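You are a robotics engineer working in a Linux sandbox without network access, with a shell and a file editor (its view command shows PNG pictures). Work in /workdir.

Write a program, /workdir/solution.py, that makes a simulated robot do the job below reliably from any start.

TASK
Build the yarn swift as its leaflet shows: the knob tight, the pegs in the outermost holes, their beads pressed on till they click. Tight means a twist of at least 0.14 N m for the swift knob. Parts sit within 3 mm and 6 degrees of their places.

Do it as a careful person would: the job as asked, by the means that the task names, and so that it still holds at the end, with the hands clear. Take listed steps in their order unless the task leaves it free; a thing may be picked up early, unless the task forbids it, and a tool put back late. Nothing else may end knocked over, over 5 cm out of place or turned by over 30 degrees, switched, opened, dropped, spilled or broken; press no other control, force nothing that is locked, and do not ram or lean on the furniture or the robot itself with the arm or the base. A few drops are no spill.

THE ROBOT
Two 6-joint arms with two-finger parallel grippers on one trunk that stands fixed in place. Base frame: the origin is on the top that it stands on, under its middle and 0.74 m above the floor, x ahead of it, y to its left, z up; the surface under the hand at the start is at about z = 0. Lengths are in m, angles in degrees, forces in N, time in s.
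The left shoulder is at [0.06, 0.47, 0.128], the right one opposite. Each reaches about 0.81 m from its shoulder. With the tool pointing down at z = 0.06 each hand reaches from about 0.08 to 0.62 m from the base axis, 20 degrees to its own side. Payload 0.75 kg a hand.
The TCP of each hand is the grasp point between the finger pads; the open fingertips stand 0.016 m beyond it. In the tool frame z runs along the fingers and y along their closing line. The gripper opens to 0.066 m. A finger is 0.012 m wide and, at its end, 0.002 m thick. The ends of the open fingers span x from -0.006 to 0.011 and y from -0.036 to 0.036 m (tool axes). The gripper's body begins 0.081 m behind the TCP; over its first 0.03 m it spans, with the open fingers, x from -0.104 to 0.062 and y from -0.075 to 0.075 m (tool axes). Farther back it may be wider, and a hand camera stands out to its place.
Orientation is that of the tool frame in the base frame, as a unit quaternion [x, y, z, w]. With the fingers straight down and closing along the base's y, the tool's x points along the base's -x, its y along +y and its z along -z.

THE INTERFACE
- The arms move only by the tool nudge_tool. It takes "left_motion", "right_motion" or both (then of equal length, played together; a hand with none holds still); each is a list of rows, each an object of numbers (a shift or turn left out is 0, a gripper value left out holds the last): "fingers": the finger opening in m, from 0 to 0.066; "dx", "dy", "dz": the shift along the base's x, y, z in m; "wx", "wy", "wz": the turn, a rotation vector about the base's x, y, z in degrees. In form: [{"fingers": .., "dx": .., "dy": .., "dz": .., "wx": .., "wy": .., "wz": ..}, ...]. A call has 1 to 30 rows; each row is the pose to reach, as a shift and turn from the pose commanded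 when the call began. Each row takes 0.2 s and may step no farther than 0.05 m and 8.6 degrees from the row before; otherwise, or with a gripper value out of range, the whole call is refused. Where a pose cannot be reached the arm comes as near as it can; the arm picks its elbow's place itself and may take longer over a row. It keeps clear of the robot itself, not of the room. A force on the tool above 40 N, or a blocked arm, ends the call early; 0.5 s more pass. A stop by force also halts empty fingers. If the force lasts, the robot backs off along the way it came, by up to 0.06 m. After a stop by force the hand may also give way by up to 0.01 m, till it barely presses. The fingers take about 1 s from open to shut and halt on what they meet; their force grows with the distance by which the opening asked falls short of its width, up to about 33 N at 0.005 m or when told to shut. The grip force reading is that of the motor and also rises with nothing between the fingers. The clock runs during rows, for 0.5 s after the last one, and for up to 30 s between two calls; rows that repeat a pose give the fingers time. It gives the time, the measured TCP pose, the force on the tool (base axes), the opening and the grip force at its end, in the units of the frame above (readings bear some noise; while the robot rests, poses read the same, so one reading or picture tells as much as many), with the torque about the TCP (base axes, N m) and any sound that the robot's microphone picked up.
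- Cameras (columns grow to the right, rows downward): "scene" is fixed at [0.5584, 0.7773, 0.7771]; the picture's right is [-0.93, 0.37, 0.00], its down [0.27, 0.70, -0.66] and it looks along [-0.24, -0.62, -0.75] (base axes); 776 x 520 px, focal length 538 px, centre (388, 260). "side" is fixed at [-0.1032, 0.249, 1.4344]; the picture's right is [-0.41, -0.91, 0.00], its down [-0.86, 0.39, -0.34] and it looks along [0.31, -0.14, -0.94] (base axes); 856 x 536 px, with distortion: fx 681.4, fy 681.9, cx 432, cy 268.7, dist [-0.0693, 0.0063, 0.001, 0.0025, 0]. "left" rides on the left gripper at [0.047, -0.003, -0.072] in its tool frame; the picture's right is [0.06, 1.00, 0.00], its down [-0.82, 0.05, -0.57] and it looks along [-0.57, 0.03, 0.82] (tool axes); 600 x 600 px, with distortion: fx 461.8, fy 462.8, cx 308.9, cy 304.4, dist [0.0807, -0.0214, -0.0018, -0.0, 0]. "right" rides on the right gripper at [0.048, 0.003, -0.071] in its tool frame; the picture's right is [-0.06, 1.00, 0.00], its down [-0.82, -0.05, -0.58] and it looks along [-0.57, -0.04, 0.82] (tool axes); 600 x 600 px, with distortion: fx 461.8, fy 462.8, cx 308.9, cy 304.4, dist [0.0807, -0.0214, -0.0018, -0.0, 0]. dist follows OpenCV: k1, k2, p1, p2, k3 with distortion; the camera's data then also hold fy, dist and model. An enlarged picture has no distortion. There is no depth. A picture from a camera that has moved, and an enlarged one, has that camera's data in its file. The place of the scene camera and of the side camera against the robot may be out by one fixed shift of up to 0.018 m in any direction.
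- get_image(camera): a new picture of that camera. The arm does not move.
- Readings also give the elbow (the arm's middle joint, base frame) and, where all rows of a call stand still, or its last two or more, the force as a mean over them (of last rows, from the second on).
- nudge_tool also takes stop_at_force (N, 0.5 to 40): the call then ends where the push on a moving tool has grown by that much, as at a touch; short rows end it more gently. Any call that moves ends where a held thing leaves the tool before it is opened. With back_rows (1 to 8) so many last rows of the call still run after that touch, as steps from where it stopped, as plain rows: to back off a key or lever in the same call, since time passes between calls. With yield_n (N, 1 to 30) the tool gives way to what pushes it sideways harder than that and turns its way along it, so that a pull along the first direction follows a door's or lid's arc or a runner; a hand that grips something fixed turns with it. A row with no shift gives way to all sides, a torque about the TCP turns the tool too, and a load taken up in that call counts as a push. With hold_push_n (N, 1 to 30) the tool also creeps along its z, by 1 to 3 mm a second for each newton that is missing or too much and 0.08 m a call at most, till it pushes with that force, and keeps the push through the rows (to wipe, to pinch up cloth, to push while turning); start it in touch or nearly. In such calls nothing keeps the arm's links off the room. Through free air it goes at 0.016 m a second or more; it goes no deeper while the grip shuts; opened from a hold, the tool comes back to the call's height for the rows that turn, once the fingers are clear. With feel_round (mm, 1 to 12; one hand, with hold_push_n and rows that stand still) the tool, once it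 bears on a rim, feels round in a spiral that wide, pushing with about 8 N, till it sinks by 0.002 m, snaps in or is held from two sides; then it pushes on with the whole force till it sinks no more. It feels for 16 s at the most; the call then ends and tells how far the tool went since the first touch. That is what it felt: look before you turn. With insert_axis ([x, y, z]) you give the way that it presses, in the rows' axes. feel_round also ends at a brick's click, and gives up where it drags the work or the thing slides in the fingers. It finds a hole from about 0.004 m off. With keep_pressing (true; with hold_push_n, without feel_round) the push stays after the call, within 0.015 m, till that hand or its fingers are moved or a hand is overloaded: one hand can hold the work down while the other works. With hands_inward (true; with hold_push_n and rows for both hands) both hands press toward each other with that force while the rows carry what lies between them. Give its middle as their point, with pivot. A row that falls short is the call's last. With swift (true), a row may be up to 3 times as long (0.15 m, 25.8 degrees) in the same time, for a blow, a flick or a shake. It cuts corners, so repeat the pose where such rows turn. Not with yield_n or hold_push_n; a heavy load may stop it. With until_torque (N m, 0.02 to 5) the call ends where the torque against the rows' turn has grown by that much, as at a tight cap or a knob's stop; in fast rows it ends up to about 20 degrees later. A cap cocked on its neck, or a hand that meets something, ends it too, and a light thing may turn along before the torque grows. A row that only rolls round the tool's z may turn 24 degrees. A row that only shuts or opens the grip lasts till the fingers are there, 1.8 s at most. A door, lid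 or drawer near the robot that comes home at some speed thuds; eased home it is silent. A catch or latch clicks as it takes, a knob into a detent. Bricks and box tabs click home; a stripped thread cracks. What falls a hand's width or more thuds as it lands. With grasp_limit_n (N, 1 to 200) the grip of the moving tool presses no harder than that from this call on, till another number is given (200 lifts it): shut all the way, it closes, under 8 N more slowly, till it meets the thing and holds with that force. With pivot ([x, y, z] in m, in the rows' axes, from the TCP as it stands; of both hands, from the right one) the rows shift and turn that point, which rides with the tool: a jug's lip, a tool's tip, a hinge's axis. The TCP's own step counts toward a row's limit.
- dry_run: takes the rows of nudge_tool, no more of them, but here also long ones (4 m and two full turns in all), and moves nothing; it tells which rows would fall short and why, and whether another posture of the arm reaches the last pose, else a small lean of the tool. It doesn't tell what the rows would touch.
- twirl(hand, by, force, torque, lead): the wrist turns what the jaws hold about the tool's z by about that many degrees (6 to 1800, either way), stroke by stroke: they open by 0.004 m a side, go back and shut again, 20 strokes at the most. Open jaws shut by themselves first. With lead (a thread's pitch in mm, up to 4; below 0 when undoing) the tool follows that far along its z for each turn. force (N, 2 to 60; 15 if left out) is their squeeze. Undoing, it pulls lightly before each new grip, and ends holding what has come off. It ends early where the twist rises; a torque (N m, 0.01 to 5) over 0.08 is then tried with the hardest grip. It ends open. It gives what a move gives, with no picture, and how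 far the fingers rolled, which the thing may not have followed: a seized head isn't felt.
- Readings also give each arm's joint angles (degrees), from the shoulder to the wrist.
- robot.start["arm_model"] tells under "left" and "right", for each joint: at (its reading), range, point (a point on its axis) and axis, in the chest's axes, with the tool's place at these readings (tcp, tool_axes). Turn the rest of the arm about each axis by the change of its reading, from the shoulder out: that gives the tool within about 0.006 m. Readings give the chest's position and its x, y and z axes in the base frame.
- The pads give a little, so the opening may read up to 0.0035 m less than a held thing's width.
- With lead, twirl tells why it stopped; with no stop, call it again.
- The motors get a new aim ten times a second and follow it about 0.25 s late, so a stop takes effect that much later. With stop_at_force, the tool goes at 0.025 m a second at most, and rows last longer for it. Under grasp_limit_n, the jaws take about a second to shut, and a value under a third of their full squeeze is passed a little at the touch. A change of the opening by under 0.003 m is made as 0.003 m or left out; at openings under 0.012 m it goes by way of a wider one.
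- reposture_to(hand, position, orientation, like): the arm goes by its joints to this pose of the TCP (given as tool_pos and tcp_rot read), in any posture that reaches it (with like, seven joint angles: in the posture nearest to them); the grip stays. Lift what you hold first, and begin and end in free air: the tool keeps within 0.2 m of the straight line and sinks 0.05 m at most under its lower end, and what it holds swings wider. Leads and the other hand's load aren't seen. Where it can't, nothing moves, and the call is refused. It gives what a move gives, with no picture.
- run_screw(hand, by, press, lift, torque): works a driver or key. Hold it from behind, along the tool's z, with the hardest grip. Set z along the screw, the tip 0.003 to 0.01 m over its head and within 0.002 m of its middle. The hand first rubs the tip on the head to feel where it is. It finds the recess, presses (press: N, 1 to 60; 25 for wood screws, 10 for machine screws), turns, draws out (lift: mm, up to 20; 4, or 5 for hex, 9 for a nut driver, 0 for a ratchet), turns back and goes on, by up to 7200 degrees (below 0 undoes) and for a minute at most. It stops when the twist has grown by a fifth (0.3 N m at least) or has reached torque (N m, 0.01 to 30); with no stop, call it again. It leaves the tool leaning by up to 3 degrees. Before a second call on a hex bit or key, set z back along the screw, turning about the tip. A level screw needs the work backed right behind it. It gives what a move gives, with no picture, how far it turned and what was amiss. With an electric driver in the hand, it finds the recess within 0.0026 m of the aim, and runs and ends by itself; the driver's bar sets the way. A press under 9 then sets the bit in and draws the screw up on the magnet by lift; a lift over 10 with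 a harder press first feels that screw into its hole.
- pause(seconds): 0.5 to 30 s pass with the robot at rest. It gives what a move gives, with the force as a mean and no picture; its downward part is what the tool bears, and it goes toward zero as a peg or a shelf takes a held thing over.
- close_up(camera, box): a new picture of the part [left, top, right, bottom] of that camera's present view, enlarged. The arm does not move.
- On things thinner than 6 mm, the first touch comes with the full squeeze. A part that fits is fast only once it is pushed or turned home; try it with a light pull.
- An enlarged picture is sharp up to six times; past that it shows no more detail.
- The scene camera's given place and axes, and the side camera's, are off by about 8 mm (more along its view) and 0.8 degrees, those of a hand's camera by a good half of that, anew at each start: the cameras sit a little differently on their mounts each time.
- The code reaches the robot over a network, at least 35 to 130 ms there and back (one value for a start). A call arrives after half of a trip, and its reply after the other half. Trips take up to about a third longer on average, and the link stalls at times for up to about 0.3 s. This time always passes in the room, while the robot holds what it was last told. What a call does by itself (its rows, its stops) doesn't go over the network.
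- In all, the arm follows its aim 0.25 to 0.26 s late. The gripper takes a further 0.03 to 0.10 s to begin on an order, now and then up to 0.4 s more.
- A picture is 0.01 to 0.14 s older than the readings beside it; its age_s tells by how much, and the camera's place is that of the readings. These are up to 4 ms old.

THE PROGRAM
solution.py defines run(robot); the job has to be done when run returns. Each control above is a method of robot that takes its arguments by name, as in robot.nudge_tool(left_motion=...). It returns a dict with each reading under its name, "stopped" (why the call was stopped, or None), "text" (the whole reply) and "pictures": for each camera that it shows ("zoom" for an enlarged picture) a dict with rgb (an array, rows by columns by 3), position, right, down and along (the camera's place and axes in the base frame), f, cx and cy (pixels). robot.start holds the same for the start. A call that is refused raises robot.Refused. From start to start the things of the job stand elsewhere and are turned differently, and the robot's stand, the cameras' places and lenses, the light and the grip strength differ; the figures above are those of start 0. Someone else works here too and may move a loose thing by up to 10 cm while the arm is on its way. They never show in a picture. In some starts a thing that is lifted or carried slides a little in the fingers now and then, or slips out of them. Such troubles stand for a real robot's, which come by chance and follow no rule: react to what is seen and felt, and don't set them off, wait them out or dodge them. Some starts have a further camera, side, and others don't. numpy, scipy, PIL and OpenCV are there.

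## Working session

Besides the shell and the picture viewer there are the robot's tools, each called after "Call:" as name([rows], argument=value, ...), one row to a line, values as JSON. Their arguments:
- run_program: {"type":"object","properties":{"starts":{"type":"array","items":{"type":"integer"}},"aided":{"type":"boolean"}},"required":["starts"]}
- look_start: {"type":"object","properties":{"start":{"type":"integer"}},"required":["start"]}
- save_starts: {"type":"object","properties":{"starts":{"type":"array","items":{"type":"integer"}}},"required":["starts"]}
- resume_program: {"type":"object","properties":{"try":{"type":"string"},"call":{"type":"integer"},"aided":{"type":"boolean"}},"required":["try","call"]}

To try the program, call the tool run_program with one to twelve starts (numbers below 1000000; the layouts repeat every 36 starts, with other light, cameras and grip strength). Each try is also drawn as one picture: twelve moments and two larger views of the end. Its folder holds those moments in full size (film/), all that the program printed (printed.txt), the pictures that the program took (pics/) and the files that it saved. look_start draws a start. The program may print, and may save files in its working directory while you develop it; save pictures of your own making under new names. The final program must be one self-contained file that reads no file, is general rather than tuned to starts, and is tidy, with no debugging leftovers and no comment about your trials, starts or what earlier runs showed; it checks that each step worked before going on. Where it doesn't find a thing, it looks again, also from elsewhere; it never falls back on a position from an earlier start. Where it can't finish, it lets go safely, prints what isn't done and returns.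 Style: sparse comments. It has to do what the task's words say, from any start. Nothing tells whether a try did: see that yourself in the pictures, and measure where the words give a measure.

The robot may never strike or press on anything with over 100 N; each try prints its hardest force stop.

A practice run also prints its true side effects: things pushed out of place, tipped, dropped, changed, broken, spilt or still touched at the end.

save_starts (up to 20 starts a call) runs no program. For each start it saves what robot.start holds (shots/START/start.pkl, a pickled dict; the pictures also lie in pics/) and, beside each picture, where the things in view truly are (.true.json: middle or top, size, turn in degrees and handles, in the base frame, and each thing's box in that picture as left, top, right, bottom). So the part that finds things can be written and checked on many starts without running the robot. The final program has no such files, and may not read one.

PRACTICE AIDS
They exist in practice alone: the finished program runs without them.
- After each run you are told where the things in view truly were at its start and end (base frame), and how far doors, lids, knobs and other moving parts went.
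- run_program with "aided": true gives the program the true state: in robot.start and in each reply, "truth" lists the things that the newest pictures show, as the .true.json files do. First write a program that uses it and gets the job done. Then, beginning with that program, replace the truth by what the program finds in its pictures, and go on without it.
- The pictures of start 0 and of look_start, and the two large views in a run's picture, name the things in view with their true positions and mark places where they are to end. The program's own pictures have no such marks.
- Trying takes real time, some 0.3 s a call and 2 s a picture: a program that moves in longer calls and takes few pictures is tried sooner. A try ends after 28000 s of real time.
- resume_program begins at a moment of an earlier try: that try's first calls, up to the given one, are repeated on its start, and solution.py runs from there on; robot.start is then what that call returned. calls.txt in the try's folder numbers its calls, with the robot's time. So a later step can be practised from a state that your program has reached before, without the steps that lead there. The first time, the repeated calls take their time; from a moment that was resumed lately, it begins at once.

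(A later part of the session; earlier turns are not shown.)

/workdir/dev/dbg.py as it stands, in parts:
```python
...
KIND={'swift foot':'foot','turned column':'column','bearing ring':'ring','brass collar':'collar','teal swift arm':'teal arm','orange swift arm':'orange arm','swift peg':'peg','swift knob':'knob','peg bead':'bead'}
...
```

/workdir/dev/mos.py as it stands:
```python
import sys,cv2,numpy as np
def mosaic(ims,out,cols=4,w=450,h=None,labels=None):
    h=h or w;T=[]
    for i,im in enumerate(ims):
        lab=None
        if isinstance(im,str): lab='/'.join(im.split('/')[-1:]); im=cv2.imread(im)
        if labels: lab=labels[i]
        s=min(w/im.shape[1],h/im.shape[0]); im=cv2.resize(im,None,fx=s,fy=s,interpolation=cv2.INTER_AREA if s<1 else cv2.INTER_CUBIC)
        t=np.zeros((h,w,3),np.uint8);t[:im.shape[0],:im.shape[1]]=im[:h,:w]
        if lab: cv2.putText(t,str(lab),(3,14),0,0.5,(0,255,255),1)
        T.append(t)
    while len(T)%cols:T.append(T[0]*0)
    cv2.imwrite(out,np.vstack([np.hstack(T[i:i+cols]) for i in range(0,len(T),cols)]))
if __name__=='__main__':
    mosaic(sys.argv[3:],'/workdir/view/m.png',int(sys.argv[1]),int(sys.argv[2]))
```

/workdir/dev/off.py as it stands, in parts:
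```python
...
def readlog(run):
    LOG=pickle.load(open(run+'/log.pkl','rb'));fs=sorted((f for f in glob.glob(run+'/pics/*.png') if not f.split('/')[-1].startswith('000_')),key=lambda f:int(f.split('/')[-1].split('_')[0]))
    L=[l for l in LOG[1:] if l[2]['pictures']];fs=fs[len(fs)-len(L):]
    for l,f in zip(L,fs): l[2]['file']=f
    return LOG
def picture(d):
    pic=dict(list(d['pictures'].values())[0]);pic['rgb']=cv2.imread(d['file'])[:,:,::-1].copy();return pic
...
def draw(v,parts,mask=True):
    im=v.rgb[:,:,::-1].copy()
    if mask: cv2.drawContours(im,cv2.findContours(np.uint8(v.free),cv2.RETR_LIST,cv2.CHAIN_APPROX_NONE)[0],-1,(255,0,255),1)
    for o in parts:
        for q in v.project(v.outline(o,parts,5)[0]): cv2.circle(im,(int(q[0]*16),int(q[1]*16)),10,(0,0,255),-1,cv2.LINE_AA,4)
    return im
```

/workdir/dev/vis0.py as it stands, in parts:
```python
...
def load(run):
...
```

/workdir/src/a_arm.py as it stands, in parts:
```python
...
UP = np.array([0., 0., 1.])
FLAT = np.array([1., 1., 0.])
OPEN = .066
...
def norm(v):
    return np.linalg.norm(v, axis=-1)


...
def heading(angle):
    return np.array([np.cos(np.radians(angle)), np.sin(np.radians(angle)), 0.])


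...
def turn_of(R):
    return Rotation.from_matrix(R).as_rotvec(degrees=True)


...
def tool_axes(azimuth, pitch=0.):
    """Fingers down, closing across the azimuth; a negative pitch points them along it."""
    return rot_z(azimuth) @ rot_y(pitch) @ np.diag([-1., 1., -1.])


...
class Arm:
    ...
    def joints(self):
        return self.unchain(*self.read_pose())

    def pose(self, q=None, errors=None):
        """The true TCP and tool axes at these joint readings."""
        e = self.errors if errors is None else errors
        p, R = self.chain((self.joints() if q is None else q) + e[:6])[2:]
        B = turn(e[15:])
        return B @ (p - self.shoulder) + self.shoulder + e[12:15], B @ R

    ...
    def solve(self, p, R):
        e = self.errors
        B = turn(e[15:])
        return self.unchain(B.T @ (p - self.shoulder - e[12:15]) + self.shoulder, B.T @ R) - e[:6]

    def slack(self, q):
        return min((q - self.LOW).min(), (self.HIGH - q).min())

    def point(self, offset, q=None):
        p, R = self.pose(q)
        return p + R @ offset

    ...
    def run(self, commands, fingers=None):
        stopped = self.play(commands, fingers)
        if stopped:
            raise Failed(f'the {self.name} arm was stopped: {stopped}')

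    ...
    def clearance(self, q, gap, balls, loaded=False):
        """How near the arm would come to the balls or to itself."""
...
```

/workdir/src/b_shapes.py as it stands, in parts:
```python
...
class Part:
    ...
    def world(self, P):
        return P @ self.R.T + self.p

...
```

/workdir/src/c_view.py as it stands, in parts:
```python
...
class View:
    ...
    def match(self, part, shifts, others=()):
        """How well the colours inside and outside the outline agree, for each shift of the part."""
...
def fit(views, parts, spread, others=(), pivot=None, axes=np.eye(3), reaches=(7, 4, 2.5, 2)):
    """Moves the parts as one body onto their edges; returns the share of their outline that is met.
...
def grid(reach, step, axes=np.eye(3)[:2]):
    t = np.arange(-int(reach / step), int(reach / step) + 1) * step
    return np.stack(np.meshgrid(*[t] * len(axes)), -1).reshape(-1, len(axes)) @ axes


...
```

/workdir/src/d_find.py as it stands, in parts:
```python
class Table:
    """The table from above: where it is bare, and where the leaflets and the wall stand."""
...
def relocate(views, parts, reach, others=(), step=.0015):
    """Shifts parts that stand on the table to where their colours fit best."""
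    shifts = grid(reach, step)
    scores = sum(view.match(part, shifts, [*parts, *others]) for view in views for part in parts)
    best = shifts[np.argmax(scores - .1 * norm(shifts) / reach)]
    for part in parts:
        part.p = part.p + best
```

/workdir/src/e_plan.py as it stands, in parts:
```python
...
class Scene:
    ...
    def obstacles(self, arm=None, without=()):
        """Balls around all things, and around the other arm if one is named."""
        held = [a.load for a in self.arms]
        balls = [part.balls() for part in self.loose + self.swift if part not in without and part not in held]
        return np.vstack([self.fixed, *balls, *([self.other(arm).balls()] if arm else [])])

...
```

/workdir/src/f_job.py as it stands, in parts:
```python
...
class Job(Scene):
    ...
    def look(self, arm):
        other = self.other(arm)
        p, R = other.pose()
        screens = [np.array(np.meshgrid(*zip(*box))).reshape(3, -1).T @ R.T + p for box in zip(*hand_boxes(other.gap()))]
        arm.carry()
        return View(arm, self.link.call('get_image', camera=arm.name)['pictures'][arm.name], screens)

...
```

Call:
run_program(starts=[1,3,23], aided=true)

```text
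start 1: the program ran to its end; ended at 3 s after 3 calls; force stops 0; side effects: none; picture: runs/026_start1/film.png
truly, at the start (base frame, m): swift foot middle [0.252, 0.006, 0.059], turned 89.0 degrees; turned column middle [0.406, -0.078, 0.025], turned -20.0 degrees; bearing ring middle [0.288, -0.284, 0.005], turned 8.0 degrees; brass collar middle [0.253, -0.229, 0.005], turned 179.0 degrees; teal swift arm middle [0.296, 0.134, 0.008], turned 180.0 degrees; orange swift arm middle [0.153, 0.296, 0.008], turned -20.0 degrees; swift peg middle [0.412, -0.211, 0.054], turned -90.0 degrees; swift peg middle [0.412, -0.261, 0.054], turned -90.0 degrees; swift peg middle [0.412, -0.311, 0.054], turned -90.0 degrees; swift peg middle [0.412, -0.361, 0.054], turned -90.0 degrees; swift knob middle [0.257, -0.133, 0.01], turned -53.0 degrees; peg bead middle [0.267, -0.345, 0.012], turned -6.0 degrees; peg bead middle [0.58, -0.272, 0.012], turned -42.0 degrees; peg bead middle [0.148, -0.345, 0.012], turned 131.0 degrees; peg bead middle [0.314, -0.221, 0.012], turned -97.0 degrees; black two-by-two sloped brick middle [0.348, 0.491, 0.012], turned 89.0 degrees
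truly, at the end (base frame, m): swift foot middle [0.252, 0.006, 0.059], turned 89.0 degrees; turned column middle [0.406, -0.078, 0.025], turned -20.0 degrees; bearing ring middle [0.288, -0.284, 0.005], turned 8.0 degrees; brass collar middle [0.253, -0.229, 0.005], turned 179.0 degrees; teal swift arm middle [0.296, 0.134, 0.008], turned 180.0 degrees; orange swift arm middle [0.153, 0.296, 0.008], turned -20.0 degrees; swift peg middle [0.412, -0.211, 0.054], turned -90.0 degrees; swift peg middle [0.412, -0.261, 0.054], turned -90.0 degrees; swift peg middle [0.412, -0.311, 0.054], turned -90.0 degrees; swift peg middle [0.412, -0.361, 0.054], turned -90.0 degrees; swift knob middle [0.257, -0.133, 0.01], turned -53.0 degrees; peg bead middle [0.267, -0.345, 0.012], turned -6.0 degrees; peg bead middle [0.58, -0.272, 0.012], turned -42.0 degrees; peg bead middle [0.148, -0.345, 0.012], turned 131.0 degrees; peg bead middle [0.314, -0.221, 0.012], turned -97.0 degrees; yellow round brick middle [0.216, 0.503, 0.012], turned -86.0 degrees
File "solution.py", line 1698, in run | File "solution.py", line 1629, in run | File "solution.py", line 1618, in build | File "solution.py", line 1127, in survey | File "solution.py", line 1119, in overviews | File "solution.py", line 1016, in travel | File "solution.py", line 1032, in drive | raise Failed(f'no clear way for the {arm.name} arm') | <run_path>.Failed: no clear way for the right arm
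cpu 0 s, 3 calls, 0 mounted

start 3: the program ran to its end; ended at 292 s after 190 calls; force stops 0; side effects: swift ring is still touched; picture: runs/026_start3/film.png
truly, at the start (base frame, m): swift foot middle [0.406, 0.052, 0.059], turned -163.0 degrees; turned column middle [0.263, -0.01, 0.025], turned -38.0 degrees; bearing ring middle [0.48, -0.274, 0.005], turned 49.0 degrees; brass collar middle [0.388, -0.086, 0.005], turned 141.0 degrees; teal swift arm middle [0.368, 0.174, 0.008], turned -3.0 degrees; orange swift arm middle [0.271, 0.347, 0.008], turned 1.0 degrees; swift peg middle [0.41, -0.175, 0.054], turned -90.0 degrees; swift peg middle [0.41, -0.225, 0.054], turned -90.0 degrees; swift peg middle [0.41, -0.275, 0.054], turned -90.0 degrees; swift peg middle [0.41, -0.325, 0.054], turned -90.0 degrees; swift knob middle [0.318, -0.482, 0.01], turned 179.0 degrees; peg bead middle [0.29, -0.317, 0.012], turned -125.0 degrees; peg bead middle [0.391, -0.387, 0.012], turned -29.0 degrees; peg bead middle [0.296, -0.088, 0.012], turned -75.0 degrees; peg bead middle [0.276, -0.221, 0.012], turned 133.0 degrees; white two-by-two brick middle [0.416, 0.455, 0.012], turned 87.0 degrees
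truly, at the end (base frame, m): swift foot middle [0.268, 0.001, 0.059], turned -130.0 degrees; turned column middle [0.268, 0.001, 0.047], turned -47.0 degrees; bearing ring middle [0.267, 0.002, 0.077], turned -73.0 degrees; brass collar middle [0.204, -0.279, 0.005], turned 110.0 degrees; teal swift arm middle [0.368, 0.174, 0.008], turned -3.0 degrees; orange swift arm middle [0.271, 0.347, 0.008], turned 1.0 degrees; swift peg middle [0.41, -0.175, 0.054], turned -90.0 degrees; swift peg middle [0.41, -0.225, 0.054], turned -90.0 degrees; swift peg middle [0.41, -0.275, 0.054], turned -90.0 degrees; swift peg middle [0.41, -0.325, 0.054], turned -90.0 degrees; swift knob middle [0.318, -0.482, 0.01], turned 179.0 degrees; peg bead middle [0.29, -0.317, 0.012], turned -125.0 degrees; peg bead middle [0.391, -0.387, 0.012], turned -29.0 degrees; peg bead middle [0.084, -0.137, 0.012], turned -46.0 degrees; peg bead middle [0.276, -0.221, 0.012], turned 133.0 degrees; yellow round brick middle [0.216, 0.503, 0.012], turned -86.0 degrees
File "solution.py", line 1698, in run | File "solution.py", line 1629, in run | File "solution.py", line 1621, in build | File "solution.py", line 1464, in stack | File "solution.py", line 1422, in lower | raise Failed(f'the {arm.load.kind} sticks') | <run_path>.Failed: the ring sticks
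cpu 28 s, 190 calls, 2 mounted

start 23: the program ran to its end; ended at 277 s after 182 calls; force stops 0; side effects: swift column is still touched; picture: runs/026_start23/film.png
truly, at the start (base frame, m): swift foot middle [0.268, 0.061, 0.059], turned -102.0 degrees; turned column middle [0.23, 0.205, 0.025], turned 147.0 degrees; bearing ring middle [0.425, 0.156, 0.005], turned -141.0 degrees; brass collar middle [0.188, -0.265, 0.005], turned 76.0 degrees; teal swift arm middle [0.442, 0.275, 0.008], turned 0.0 degrees; orange swift arm middle [0.449, 0.396, 0.008], turned -173.0 degrees; swift peg middle [0.38, -0.108, 0.054], turned -88.0 degrees; swift peg middle [0.382, -0.158, 0.054], turned -88.0 degrees; swift peg middle [0.384, -0.208, 0.054], turned -88.0 degrees; swift peg middle [0.386, -0.258, 0.054], turned -88.0 degrees; swift knob middle [0.298, -0.371, 0.01], turned 25.0 degrees; peg bead middle [0.273, -0.28, 0.012], turned -29.0 degrees; peg bead middle [0.375, -0.029, 0.012], turned -80.0 degrees; peg bead middle [0.153, 0.023, 0.012], turned -128.0 degrees; peg bead middle [0.538, -0.285, 0.012], turned 52.0 degrees; peg holder middle [0.383, -0.183, 0.01], turned -88.0 degrees
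truly, at the end (base frame, m): swift foot middle [0.237, 0.003, 0.059], turned -114.0 degrees; turned column middle [0.237, 0.006, 0.144], turned 141.0 degrees; bearing ring middle [0.425, 0.156, 0.005], turned -141.0 degrees; brass collar middle [0.188, -0.265, 0.005], turned 76.0 degrees; teal swift arm middle [0.442, 0.275, 0.008], turned 0.0 degrees; orange swift arm middle [0.449, 0.396, 0.008], turned -173.0 degrees; swift peg middle [0.38, -0.108, 0.054], turned -88.0 degrees; swift peg middle [0.382, -0.158, 0.054], turned -88.0 degrees; swift peg middle [0.384, -0.208, 0.054], turned -88.0 degrees; swift peg middle [0.386, -0.258, 0.054], turned -88.0 degrees; swift knob middle [0.298, -0.371, 0.01], turned 25.0 degrees; peg bead middle [0.273, -0.28, 0.012], turned -29.0 degrees; peg bead middle [0.122, -0.181, 0.012], turned -126.0 degrees; peg bead middle [0.042, 0.119, 0.012], turned -113.0 degrees; peg bead middle [0.538, -0.285, 0.012], turned 52.0 degrees; peg holder middle [0.383, -0.183, 0.01], turned -88.0 degrees
File "solution.py", line 1698, in run | File "solution.py", line 1629, in run | File "solution.py", line 1621, in build | File "solution.py", line 1464, in stack | File "solution.py", line 1422, in lower | raise Failed(f'the {arm.load.kind} sticks') | <run_path>.Failed: the column sticks
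cpu 26 s, 182 calls, 1 mounted
```

```bash
cd /workdir/runs && cut -c1-170 026_start3/trace.txt | grep -v '^ ' | head -70; echo; cut -c1-170 026_start23/trace.txt | grep -v '^ ' | tail -24
```

```text
44 64s site foot [403.3,50.6,0.0] site=[263.3,0.6,0.0]
44 64s away column [259.7,-11.6,0.0] spot=[160.0,-200.0,0.0]
47 84s confirm column [259.8,-12.2,0.0] err[-3.2,-2.2,0.0] tilt0/0.0 score=0.82
50 88s over column [259.8,-12.2,0.0] r g61.0 F[-1.3,-2.2,-0.3] cost0.6 pitch0 miss=[-0.2,-0.6,-1.1]
52 89s gripped column [259.7,-11.6,0.0] err[-3.3,-1.6,0.0] tilt0/0.0 r g36.9 F[-1.1,0.3,0.6] off[1.1,0.5,47.0] met=0.88
59 98s confirm column [159.9,-199.6,0.0] err[-4.1,-1.6,0.0] tilt0/0.0 score=0.79
59 98s site foot [403.3,50.6,0.0] site=[263.3,0.6,0.0]
59 98s away collar [384.7,-87.5,0.0] spot=[200.0,-280.0,0.0]
61 102s confirm collar [384.7,-88.0,0.0] err[-3.3,-2.0,-0.5] tilt0/0.0 score=0.85
63 104s over collar [384.7,-88.0,0.0] r g46.0 F[-3.1,-4.2,1.7] cost0.9 pitch0 miss=[0.4,0.1,0.2]
65 106s gripped collar [384.2,-87.6,0.0] err[-3.8,-2.6,-0.5] tilt0/0.0 r g22.6 F[-3.1,-3.4,1.9] off[2.2,0.9,17.3] met=0.60
73 117s confirm collar [199.3,-280.9,0.0] err[-4.7,-1.9,-0.5] tilt0/0.0 score=0.85
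73 117s site foot [403.3,50.6,0.0] site=[263.3,0.6,0.0]
73 117s away bead [292.6,-89.9,0.0] spot=[80.0,-140.0,0.0]
75 122s confirm bead [292.6,-90.6,0.0] err[-3.4,-2.6,0.0] tilt0/0.0 score=0.71
79 127s over bead [292.6,-90.6,0.0] r g47.7 F[-0.9,-0.1,0.1] cost0.6 pitch0 miss=[0.5,0.4,0.7]
81 128s gripped bead [291.3,-90.5,0.0] err[-3.7,-2.5,0.0] tilt0/0.0 r g24.5 F[-1.3,-2.6,0.0] off[2.1,0.8,18.9] met=0.54
88 138s confirm bead [79.9,-139.2,0.0] err[-4.1,-2.2,0.0] tilt0/0.0 score=0.65
88 138s site foot [403.3,50.6,0.0] site=[263.3,0.6,0.0]
91 148s confirm foot [403.5,50.3,0.0] err[-2.5,-1.7,0.0] tilt0/0.0 score=0.75
97 154s over foot [403.5,50.3,0.0] l g30.0 F[6.7,-9.2,1.6] cost0.5 pitch0 miss=[0.8,-0.7,-1.6]
99 156s gripped foot [403.5,50.3,0.0] err[-2.5,-1.7,0.0] tilt0/0.0 l g7.8 F[2.9,-2.8,-0.7] off[2.7,-0.2,54.4] met=0.85
106 169s confirm foot [264.8,-0.1,0.0] err[-3.2,-1.1,0.0] tilt0/0.0 score=0.91
106 169s site foot [264.8,-0.1,0.0] site=[264.8,-0.1,0.0]
109 178s confirm column [159.8,-199.9,0.0] err[-4.2,-1.9,0.0] tilt0/0.0 score=0.75
112 182s over column [159.8,-199.9,0.0] r g60.6 F[1.0,1.6,0.4] cost0.6 pitch0 miss=[0.1,0.3,0.3]
114 183s gripped column [158.5,-199.6,0.0] err[-3.5,-1.6,-1.0] tilt0/0.0 r g36.9 F[-0.4,0.3,0.1] off[2.0,0.1,48.2] met=0.59
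117 188s load column [262.8,-0.4,140.0] err[-3.9,-2.2,0.0] tilt1/0.7 r g36.9 F[-7.2,-17.2,-6.7] off[2.8,0.9,47.1] met=0.84
117 188s track foot [264.2,-0.6,0.0] err[-3.8,-1.6,0.0] tilt0/0.0 met=0.92
123 195s aim column [262.8,-0.4,140.0] r g36.9 F[7.2,14.2,1.3] miss=[1.0,-0.6,1.4] X=[264.2,-0.6,117.7]
124 197s in column [262.8,-0.4,140.0] r g36.5 F[-4.2,-8.9,-2.0] miss=[-0.9,1.4,-4.6]
125 198s lower column [262.8,-0.4,140.0] r g35.2 F[8.7,18.0,3.0] miss=[-0.6,1.3,71.1]
126 200s lower column [262.8,-0.4,140.0] r g35.2 F[4.1,8.8,3.9] miss=[0.0,1.4,38.3]
127 202s lower column [262.8,-0.4,140.0] r g35.2 F[0.4,2.7,4.9] miss=[0.3,0.9,4.1]
128 203s lower column [262.8,-0.4,140.0] r g35.2 F[2.5,4.8,8.1] miss=[0.6,0.9,-1.0]
132 207s track foot [264.1,-0.5,0.0] err[-3.9,-1.5,0.0] tilt0/0.0 met=0.88
132 207s seated column [264.1,-0.5,22.0] err[-3.9,-1.5,0.0] tilt0/0.0 met0.86 d[-0.0,-0.1,0.7] match0.83
134 214s confirm ring [475.8,-276.4,0.0] err[-4.2,-2.4,-0.5] tilt0/0.0 score=0.90
140 221s over ring [475.8,-276.4,0.0] r g61.9 F[-1.2,0.4,0.8] cost3.1 pitch0 miss=[-0.6,0.6,0.6]
142 222s gripped ring [476.0,-275.9,0.0] err[-5.0,-2.9,-0.5] tilt0/0.0 r g38.2 F[-4.7,-1.0,0.2] off[3.2,-0.6,18.1] met=0.58
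145 230s load ring [262.6,-0.8,139.5] err[-2.3,-1.7,3.0] tilt2/1.5 r g37.8 F[-7.0,-15.2,-4.5] off[3.4,-0.2,18.0] met=0.25
145 230s track foot [264.2,-0.8,0.0] err[-3.8,-1.8,0.0] tilt0/0.0 met=0.88
151 237s aim ring [262.6,-0.8,139.5] r g37.8 F[-5.7,-13.0,-3.9] miss=[-0.5,-0.5,3.6] X=[264.2,-0.8,117.7]
153 240s in ring [262.6,-0.8,139.5] r g37.8 F[2.0,4.3,2.8] miss=[1.1,1.1,-4.4]
154 241s lower ring [262.6,-0.8,139.5] r g37.8 F[4.1,10.0,3.1] miss=[0.9,0.6,30.0]
155 243s lower ring [262.6,-0.8,139.5] r g37.8 F[2.0,2.8,11.3] miss=[1.4,0.9,2.6]
161 252s lower ring [262.6,-0.8,139.5] r g37.8 F[4.6,8.0,13.0] miss=[1.2,0.2,2.3]
167 260s lower ring [262.6,-0.8,139.5] r g37.8 F[4.1,6.2,13.5] miss=[1.7,1.0,2.3]
173 269s lower ring [262.6,-0.8,139.5] r g37.8 F[4.1,8.8,10.5] miss=[1.0,0.2,2.2]
179 278s lower ring [262.6,-0.8,139.5] r g37.8 F[3.9,7.1,13.1] miss=[1.1,0.5,2.2]
185 286s lower ring [262.6,-0.8,139.5] r g37.8 F[3.8,6.8,11.6] miss=[1.3,0.8,2.0]
186 288s lower ring [262.6,-0.8,139.5] r g37.8 F[4.8,5.4,10.0] miss=[1.1,1.0,2.0]
187 289s lower ring [262.6,-0.8,139.5] r g37.8 F[0.5,1.3,10.3] miss=[1.2,1.0,2.0]
188 290s lower ring [262.6,-0.8,139.5] r g37.8 F[3.5,4.7,11.2] miss=[1.2,0.9,2.0]
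189 291s lower ring [262.6,-0.8,139.5] r g37.8 F[-0.8,-2.7,7.8] miss=[1.2,0.9,2.0]
190 292s lower ring [262.6,-0.8,139.5] r g37.8 F[0.4,0.0,9.7] miss=[1.2,1.0,2.0]
Traceback (most recent call last):
<run_path>.Failed: the ring sticks


94 155s confirm foot [234.9,5.2,0.0] err[-2.1,2.2,0.0] tilt0/0.0 score=0.90
94 155s site foot [234.9,5.2,0.0] site=[234.9,5.2,0.0]
96 159s confirm column [227.6,207.4,0.0] err[-2.4,2.4,0.0] tilt0/0.0 score=0.87
98 161s over column [227.6,207.4,0.0] l g61.1 F[-2.3,3.0,1.4] cost0.6 pitch0 miss=[-0.1,0.5,0.0]
100 163s gripped column [226.9,204.4,0.0] err[-3.1,1.4,-3.0] tilt2/0.0 l g35.3 F[0.2,0.8,0.9] off[-0.2,-2.4,46.8] met=0.32
103 168s load column [236.0,6.4,138.4] err[-2.1,2.5,-3.6] tilt6/0.3 l g34.7 F[-4.3,11.0,-3.5] off[-0.8,-2.4,46.8] met=0.07
103 168s track foot [235.2,4.5,0.0] err[-1.8,1.5,0.0] tilt0/0.0 met=0.90
109 174s aim column [236.0,6.4,138.4] l g34.7 F[-0.4,0.5,-3.7] miss=[-0.6,0.9,2.9] X=[235.2,4.5,117.7]
110 175s in column [236.0,6.4,138.4] l g34.7 F[-2.5,7.3,-0.7] miss=[0.2,-0.3,-3.4]
111 176s lower column [236.0,6.4,138.4] l g34.7 F[3.0,-7.4,13.8] miss=[0.4,-1.4,92.0]
117 185s lower column [236.0,6.4,138.4] l g34.4 F[0.8,-2.3,15.5] miss=[1.3,-3.0,90.1]
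123 193s lower column [236.0,6.4,138.4] l g34.4 F[2.1,-9.2,17.9] miss=[1.4,-4.7,89.2]
129 202s lower column [236.0,6.4,138.4] l g34.1 F[3.8,-8.9,16.4] miss=[0.1,-6.2,87.1]
135 210s lower column [236.0,6.4,138.4] l g32.5 F[-1.2,3.8,11.6] miss=[1.1,-4.0,82.4]
141 219s lower column [236.0,6.4,138.4] l g32.5 F[2.3,-4.9,18.8] miss=[0.9,-3.2,82.1]
147 227s lower column [236.0,6.4,138.4] l g32.5 F[1.3,-2.5,18.0] miss=[1.5,-2.8,81.8]
153 236s lower column [236.0,6.4,138.4] l g32.5 F[0.9,-1.3,16.5] miss=[1.5,-2.0,81.3]
159 244s lower column [236.0,6.4,138.4] l g32.5 F[0.7,0.5,17.4] miss=[0.5,-2.4,81.2]
165 253s lower column [236.0,6.4,138.4] l g32.5 F[-2.3,5.1,14.9] miss=[1.5,-2.4,81.1]
171 261s lower column [236.0,6.4,138.4] l g32.5 F[-2.3,5.7,16.1] miss=[0.7,-1.2,81.2]
177 270s lower column [236.0,6.4,138.4] l g32.5 F[-2.4,10.9,14.1] miss=[1.2,-1.8,80.9]
Traceback (most recent call last):
<run_path>.Failed: the column sticks
```

```bash
cd /workdir/dev && cat > rs.py <<'E'
from off import *
import off
off.trace=lambda *a,**k:None
def R_(name): return sorted(glob.glob('/workdir/runs/%s_start%s'%tuple(name.split(':'))))[0]
_L={}
def log(run):
    if run not in _L: _L[run]=readlog(run)
    return _L[run]
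def setstate(J,st):
    P=[Part(*p) for p in st['parts']];J.swift,J.loose=P[:st['nswift']],P[st['nswift']:];J.foot=P[0] if P else None
    J.pegs={k:P[i] for k,i in st['pegs'].items()};J.beads={k:P[i] for k,i in st['beads'].items()}
    for a in J.arms:
        a.errors,a.command,l,a.offset,a.load_axes,a.table_colour,a.mount=st['arms'][a.name];a.load=None if l is None else P[l]
        if st['helper']==a.name:J.helper=a
def restore(run,n):
    """Job at the picture of call n (or the last one before it), and that view."""
    L=log(run)
    class Rb: start=L[0][2]
    J=Job(Rb);e=[l for l in L[1:n+1] if l[2]['pictures']][-1];d=e[2]
    J.link.readings=[l[2] for l in L[:d['n']+1] if 'left_tool_pos' in l[2]][-1];setstate(J,d['state'])
    if os.path.exists(run+'/end.pkl'):
        t,J.fixed,_=pickle.load(open(run+'/end.pkl','rb'));J.table=Table.__new__(Table);J.table.__dict__=t
    J.link.call=lambda name,**k:{'pictures':{k['camera']:picture(d)}}
    v=J.look([a for a in J.arms if a.name==e[1]['camera']][0]);v.truth=d.get('truth');v.n=d['n'];return J,v
if __name__=='__main__':
    ims=[];lab=[];size=450;raw=False
    for a in sys.argv[1:]:
        if ':' in a: run=R_(a)
        elif a=='raw': raw=True
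        elif a[0]=='s': size=int(a[1:])
        else:
            J,v=restore(run,int(a));ims.append(v.rgb[:,:,::-1] if raw else draw(v,J.swift+J.loose));lab.append('%s %d %s'%(run[-11:],v.n,v.arm.name))
    mosaic(ims,'/workdir/view/m.png',min(len(ims),1800//size),size,size,lab)
E
export OMP_NUM_THREADS=1; python3 rs.py 026:23 96 100 103 026:3 117 132 142 145 81
```

```text
(no output)
```

View /workdir/view/m.png

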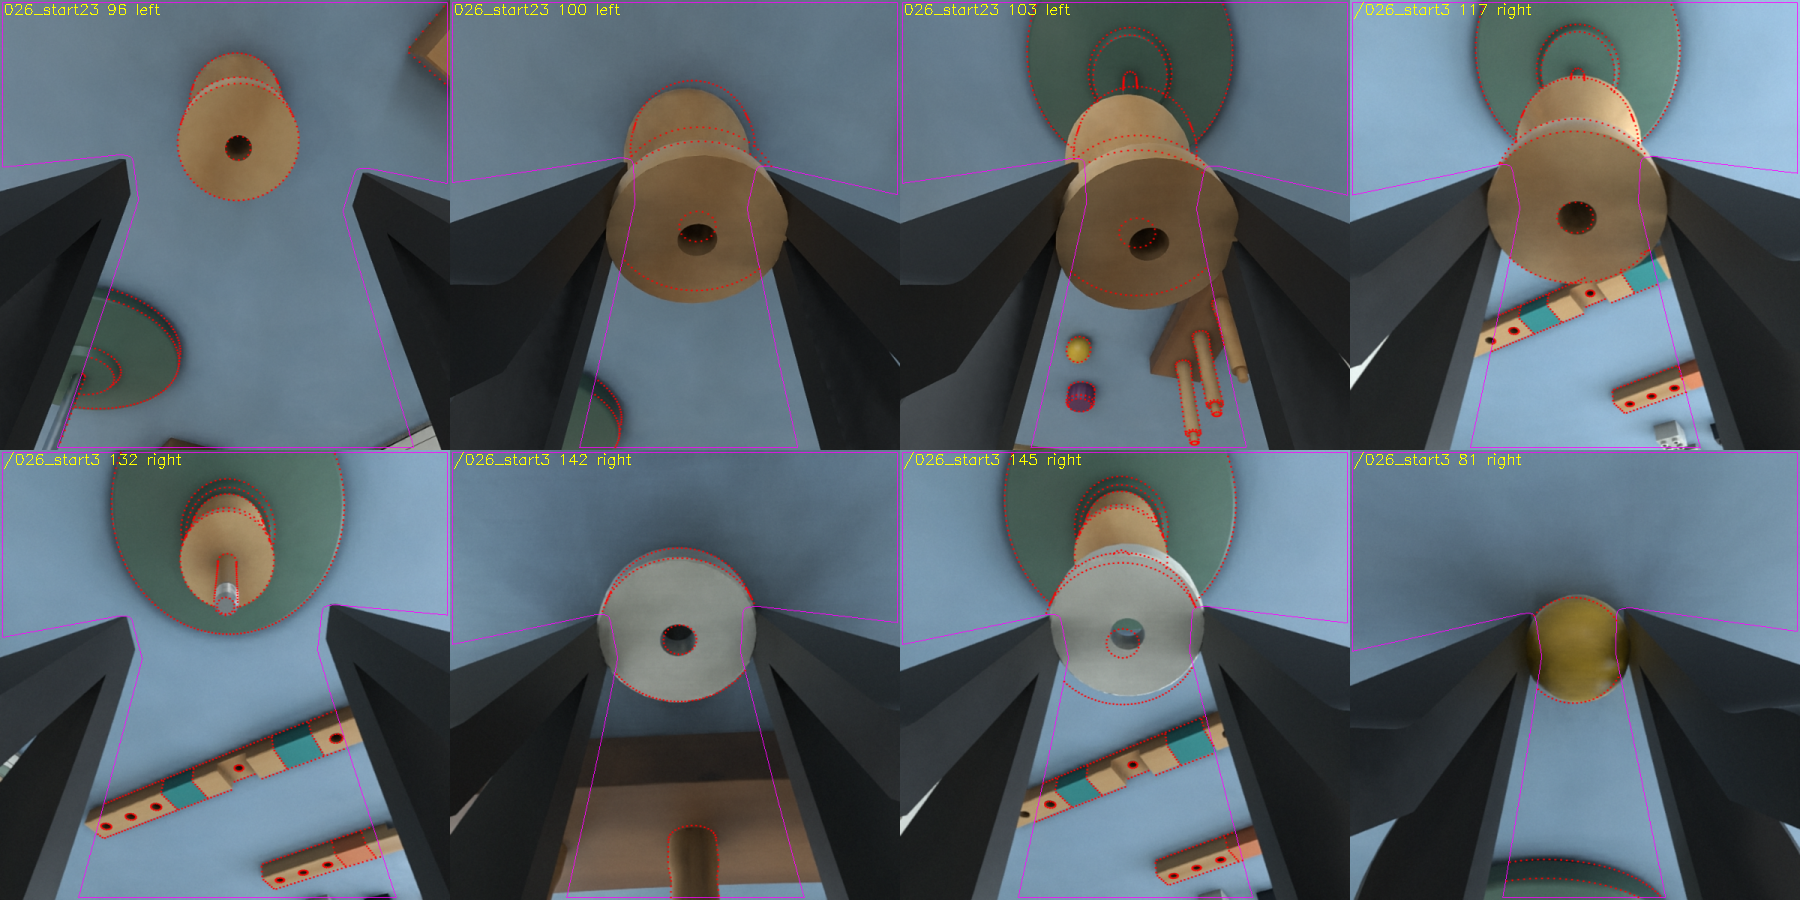

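```bash
cd /workdir/dev && cat > t1.py <<'E'
from rs import *
import copy
L=pickle.load(open(R_('026:1')+'/log.pkl','rb'))
class Rb: start=L[0][2]
J=Job(Rb);J.link.readings=L[-1][2];a=J.arms[0];print(a.joints(),a.pose()[0])
g=a.solve(a.shoulder*FLAT+.16*heading(10)+.3*UP,tool_axes(10));B=J.obstacles(a)
print([round(a.clearance(q,OPEN,B),3) for q in np.linspace(a.joints(),g,8)],[round(a.slack(q)) for q in np.linspace(a.joints(),g,8)])
for name,ns in(('026:3',(52,65,81,99,114,117,142,145)),('026:23',(100,103))):
  for n in ns:
    J,v=restore(R_(name),n);a=v.arm;p,R=a.pose();part=a.load or min(J.loose+J.swift,key=lambda x:norm((x.p-p)[:2]));c=copy.copy(part);oth=[]
    if not a.load:
        relocate([v],[part],.004,oth,.001);fit([v],[part],[.002,.002,0,0,0,0]);c=copy.copy(part)
    sh=grid(.008,.001,R.T[[0,2]]);sc=v.match(c,sh)-norm(sh)*10;c.p=c.p+sh[sc.argmax()]
    m=fit([v],[c],[.003,.001,.003,1,3*(c.kind!='bead'),0],pivot=p+R[:,2]*c.hold.bite,axes=R,reaches=(14,9,6,4,3,2))
    t=min((t for t in v.truth if KIND.get(t['name'])==c.kind),key=lambda t:norm(t['centre']-c.p))
    print(n,c.kind,(sh[sc.argmax()]@R*1000).round(),'met %.2f'%m,((c.p-part.p)@R*1000).round(2),turn_of(R.T@c.R@part.R.T@R).round(1),((c.world(UP*c.shape.height/2)-t['centre'])*1000).round(1),t['tilt'])
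run=R_('026:3');L=log(run);J,v=restore(run,117);a=v.arm
for rng in((118,124),(146,152)):
  for l in L[rng[0]:rng[1]]:
    J.link.readings=l[2];print(l[2]['n'],l[2]['stack'][3:5],(a.point(a.offset)*1000).round(1),a.joints().round(2))
E
python3 t1.py
```

```text
[ 35.8801 -12.0661  81.5688  -0.1387 111.2972  35.7161] [ 0.2821 -0.3097  0.3393]
[np.float64(0.012), np.float64(0.015), np.float64(0.019), np.float64(0.022), np.float64(0.025), np.float64(0.027), np.float64(0.028), np.float64(0.029)] [12, 12, 13, 13, 14, 14, 15, 15]
52 column [ 1. -0. -4.] met 0.85 [ 0.1   0.11 -0.34] [-0.2 -0.   0. ] [-3.4 -1.7  0.3] 0
65 collar [-0.  0. -1.] met 0.80 [ 0.54  0.15 -1.09] [-0.2  0.5 -0. ] [-4.2 -2.9  0.6] 0
81 bead [-1. -0.  4.] met 0.92 [ 0.45  0.09 -1.24] [-0. -0.  0.] [-4.  -2.8  1.2] 0
99 foot [-2.  0.  1.] met 0.87 [-0.08  0.03 -0.16] [-0.  -0.3  0. ] [-2.6 -1.6  0.2] 0
114 column [ 1. -0. -1.] met 0.87 [ 0.27  0.23 -0.74] [-0.2  0.1  0. ] [-3.7 -1.8 -0.3] 0
117 column [0. 0. 0.] met 0.85 [ 0.8   0.74 -1.21] [-0.2  0.2  0. ] [-3.9 -2.2  0.1] 1
142 ring [-1. -0.  0.] met 0.89 [ 0.29  0.01 -0.86] [0.1 0.3 0. ] [-4.7 -2.9  0.4] 0
145 ring [2. 0. 1.] met 0.87 [1.45 1.5  2.  ] [-1.3 -0.9  0. ] [-3.9 -2.5  0.9] 2
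100 column [ 1. -0. -1.] met 0.87 [ 0.67 -0.01 -2.88] [ 2.4 -0.   0. ] [-2.5  2.5 -0.1] 2
103 column [-1.  0. -5.] met 0.81 [-1.47 -2.83 -4.41] [ 5.9 -1.7  0. ] [-2.2  1.9  0.7] 6
118 ['follow', 'move'] [266.8   0.1 117.7] [65.71 35.16 50.32  2.16 94.37  5.87]
119 ['push', 'nudge'] [266.7  -0.2 117.3] [65.7  35.06 50.58  2.16 94.22  5.86]
120 ['push', 'nudge'] [266.6  -0.3 117.4] [65.71 35.02 50.62  2.16 94.21  5.87]
121 ['push', 'nudge'] [266.5  -0.3 117.5] [65.72 35.01 50.62  2.16 94.22  5.88]
122 ['push', 'nudge'] [266.4  -0.4 117.6] [65.72 34.97 50.67  2.16 94.22  5.89]
123 ['push', 'nudge'] [266.2  -0.8 118. ] [65.73 34.85 50.8   2.16 94.2   5.89]
146 ['follow', 'move'] [264.4   1.3  90. ] [65.45 33.15 59.07  3.27 86.05  4.55]
147 ['push', 'nudge'] [264.7   0.9  90. ] [65.47 32.88 59.53  3.14 85.67  4.56]
148 ['push', 'nudge'] [264.5   0.3  90.4] [65.48 32.88 59.46  3.11 85.9   4.57]
149 ['push', 'nudge'] [264.4   0.2  90.6] [65.48 32.85 59.49  3.11 85.91  4.58]
150 ['push', 'nudge'] [264.4   0.3  90.9] [65.49 32.86 59.4   3.11 85.98  4.59]
151 ['push', 'nudge'] [263.7   0.7  91. ] [65.45 32.85 59.4   3.37 85.96  4.54]
```

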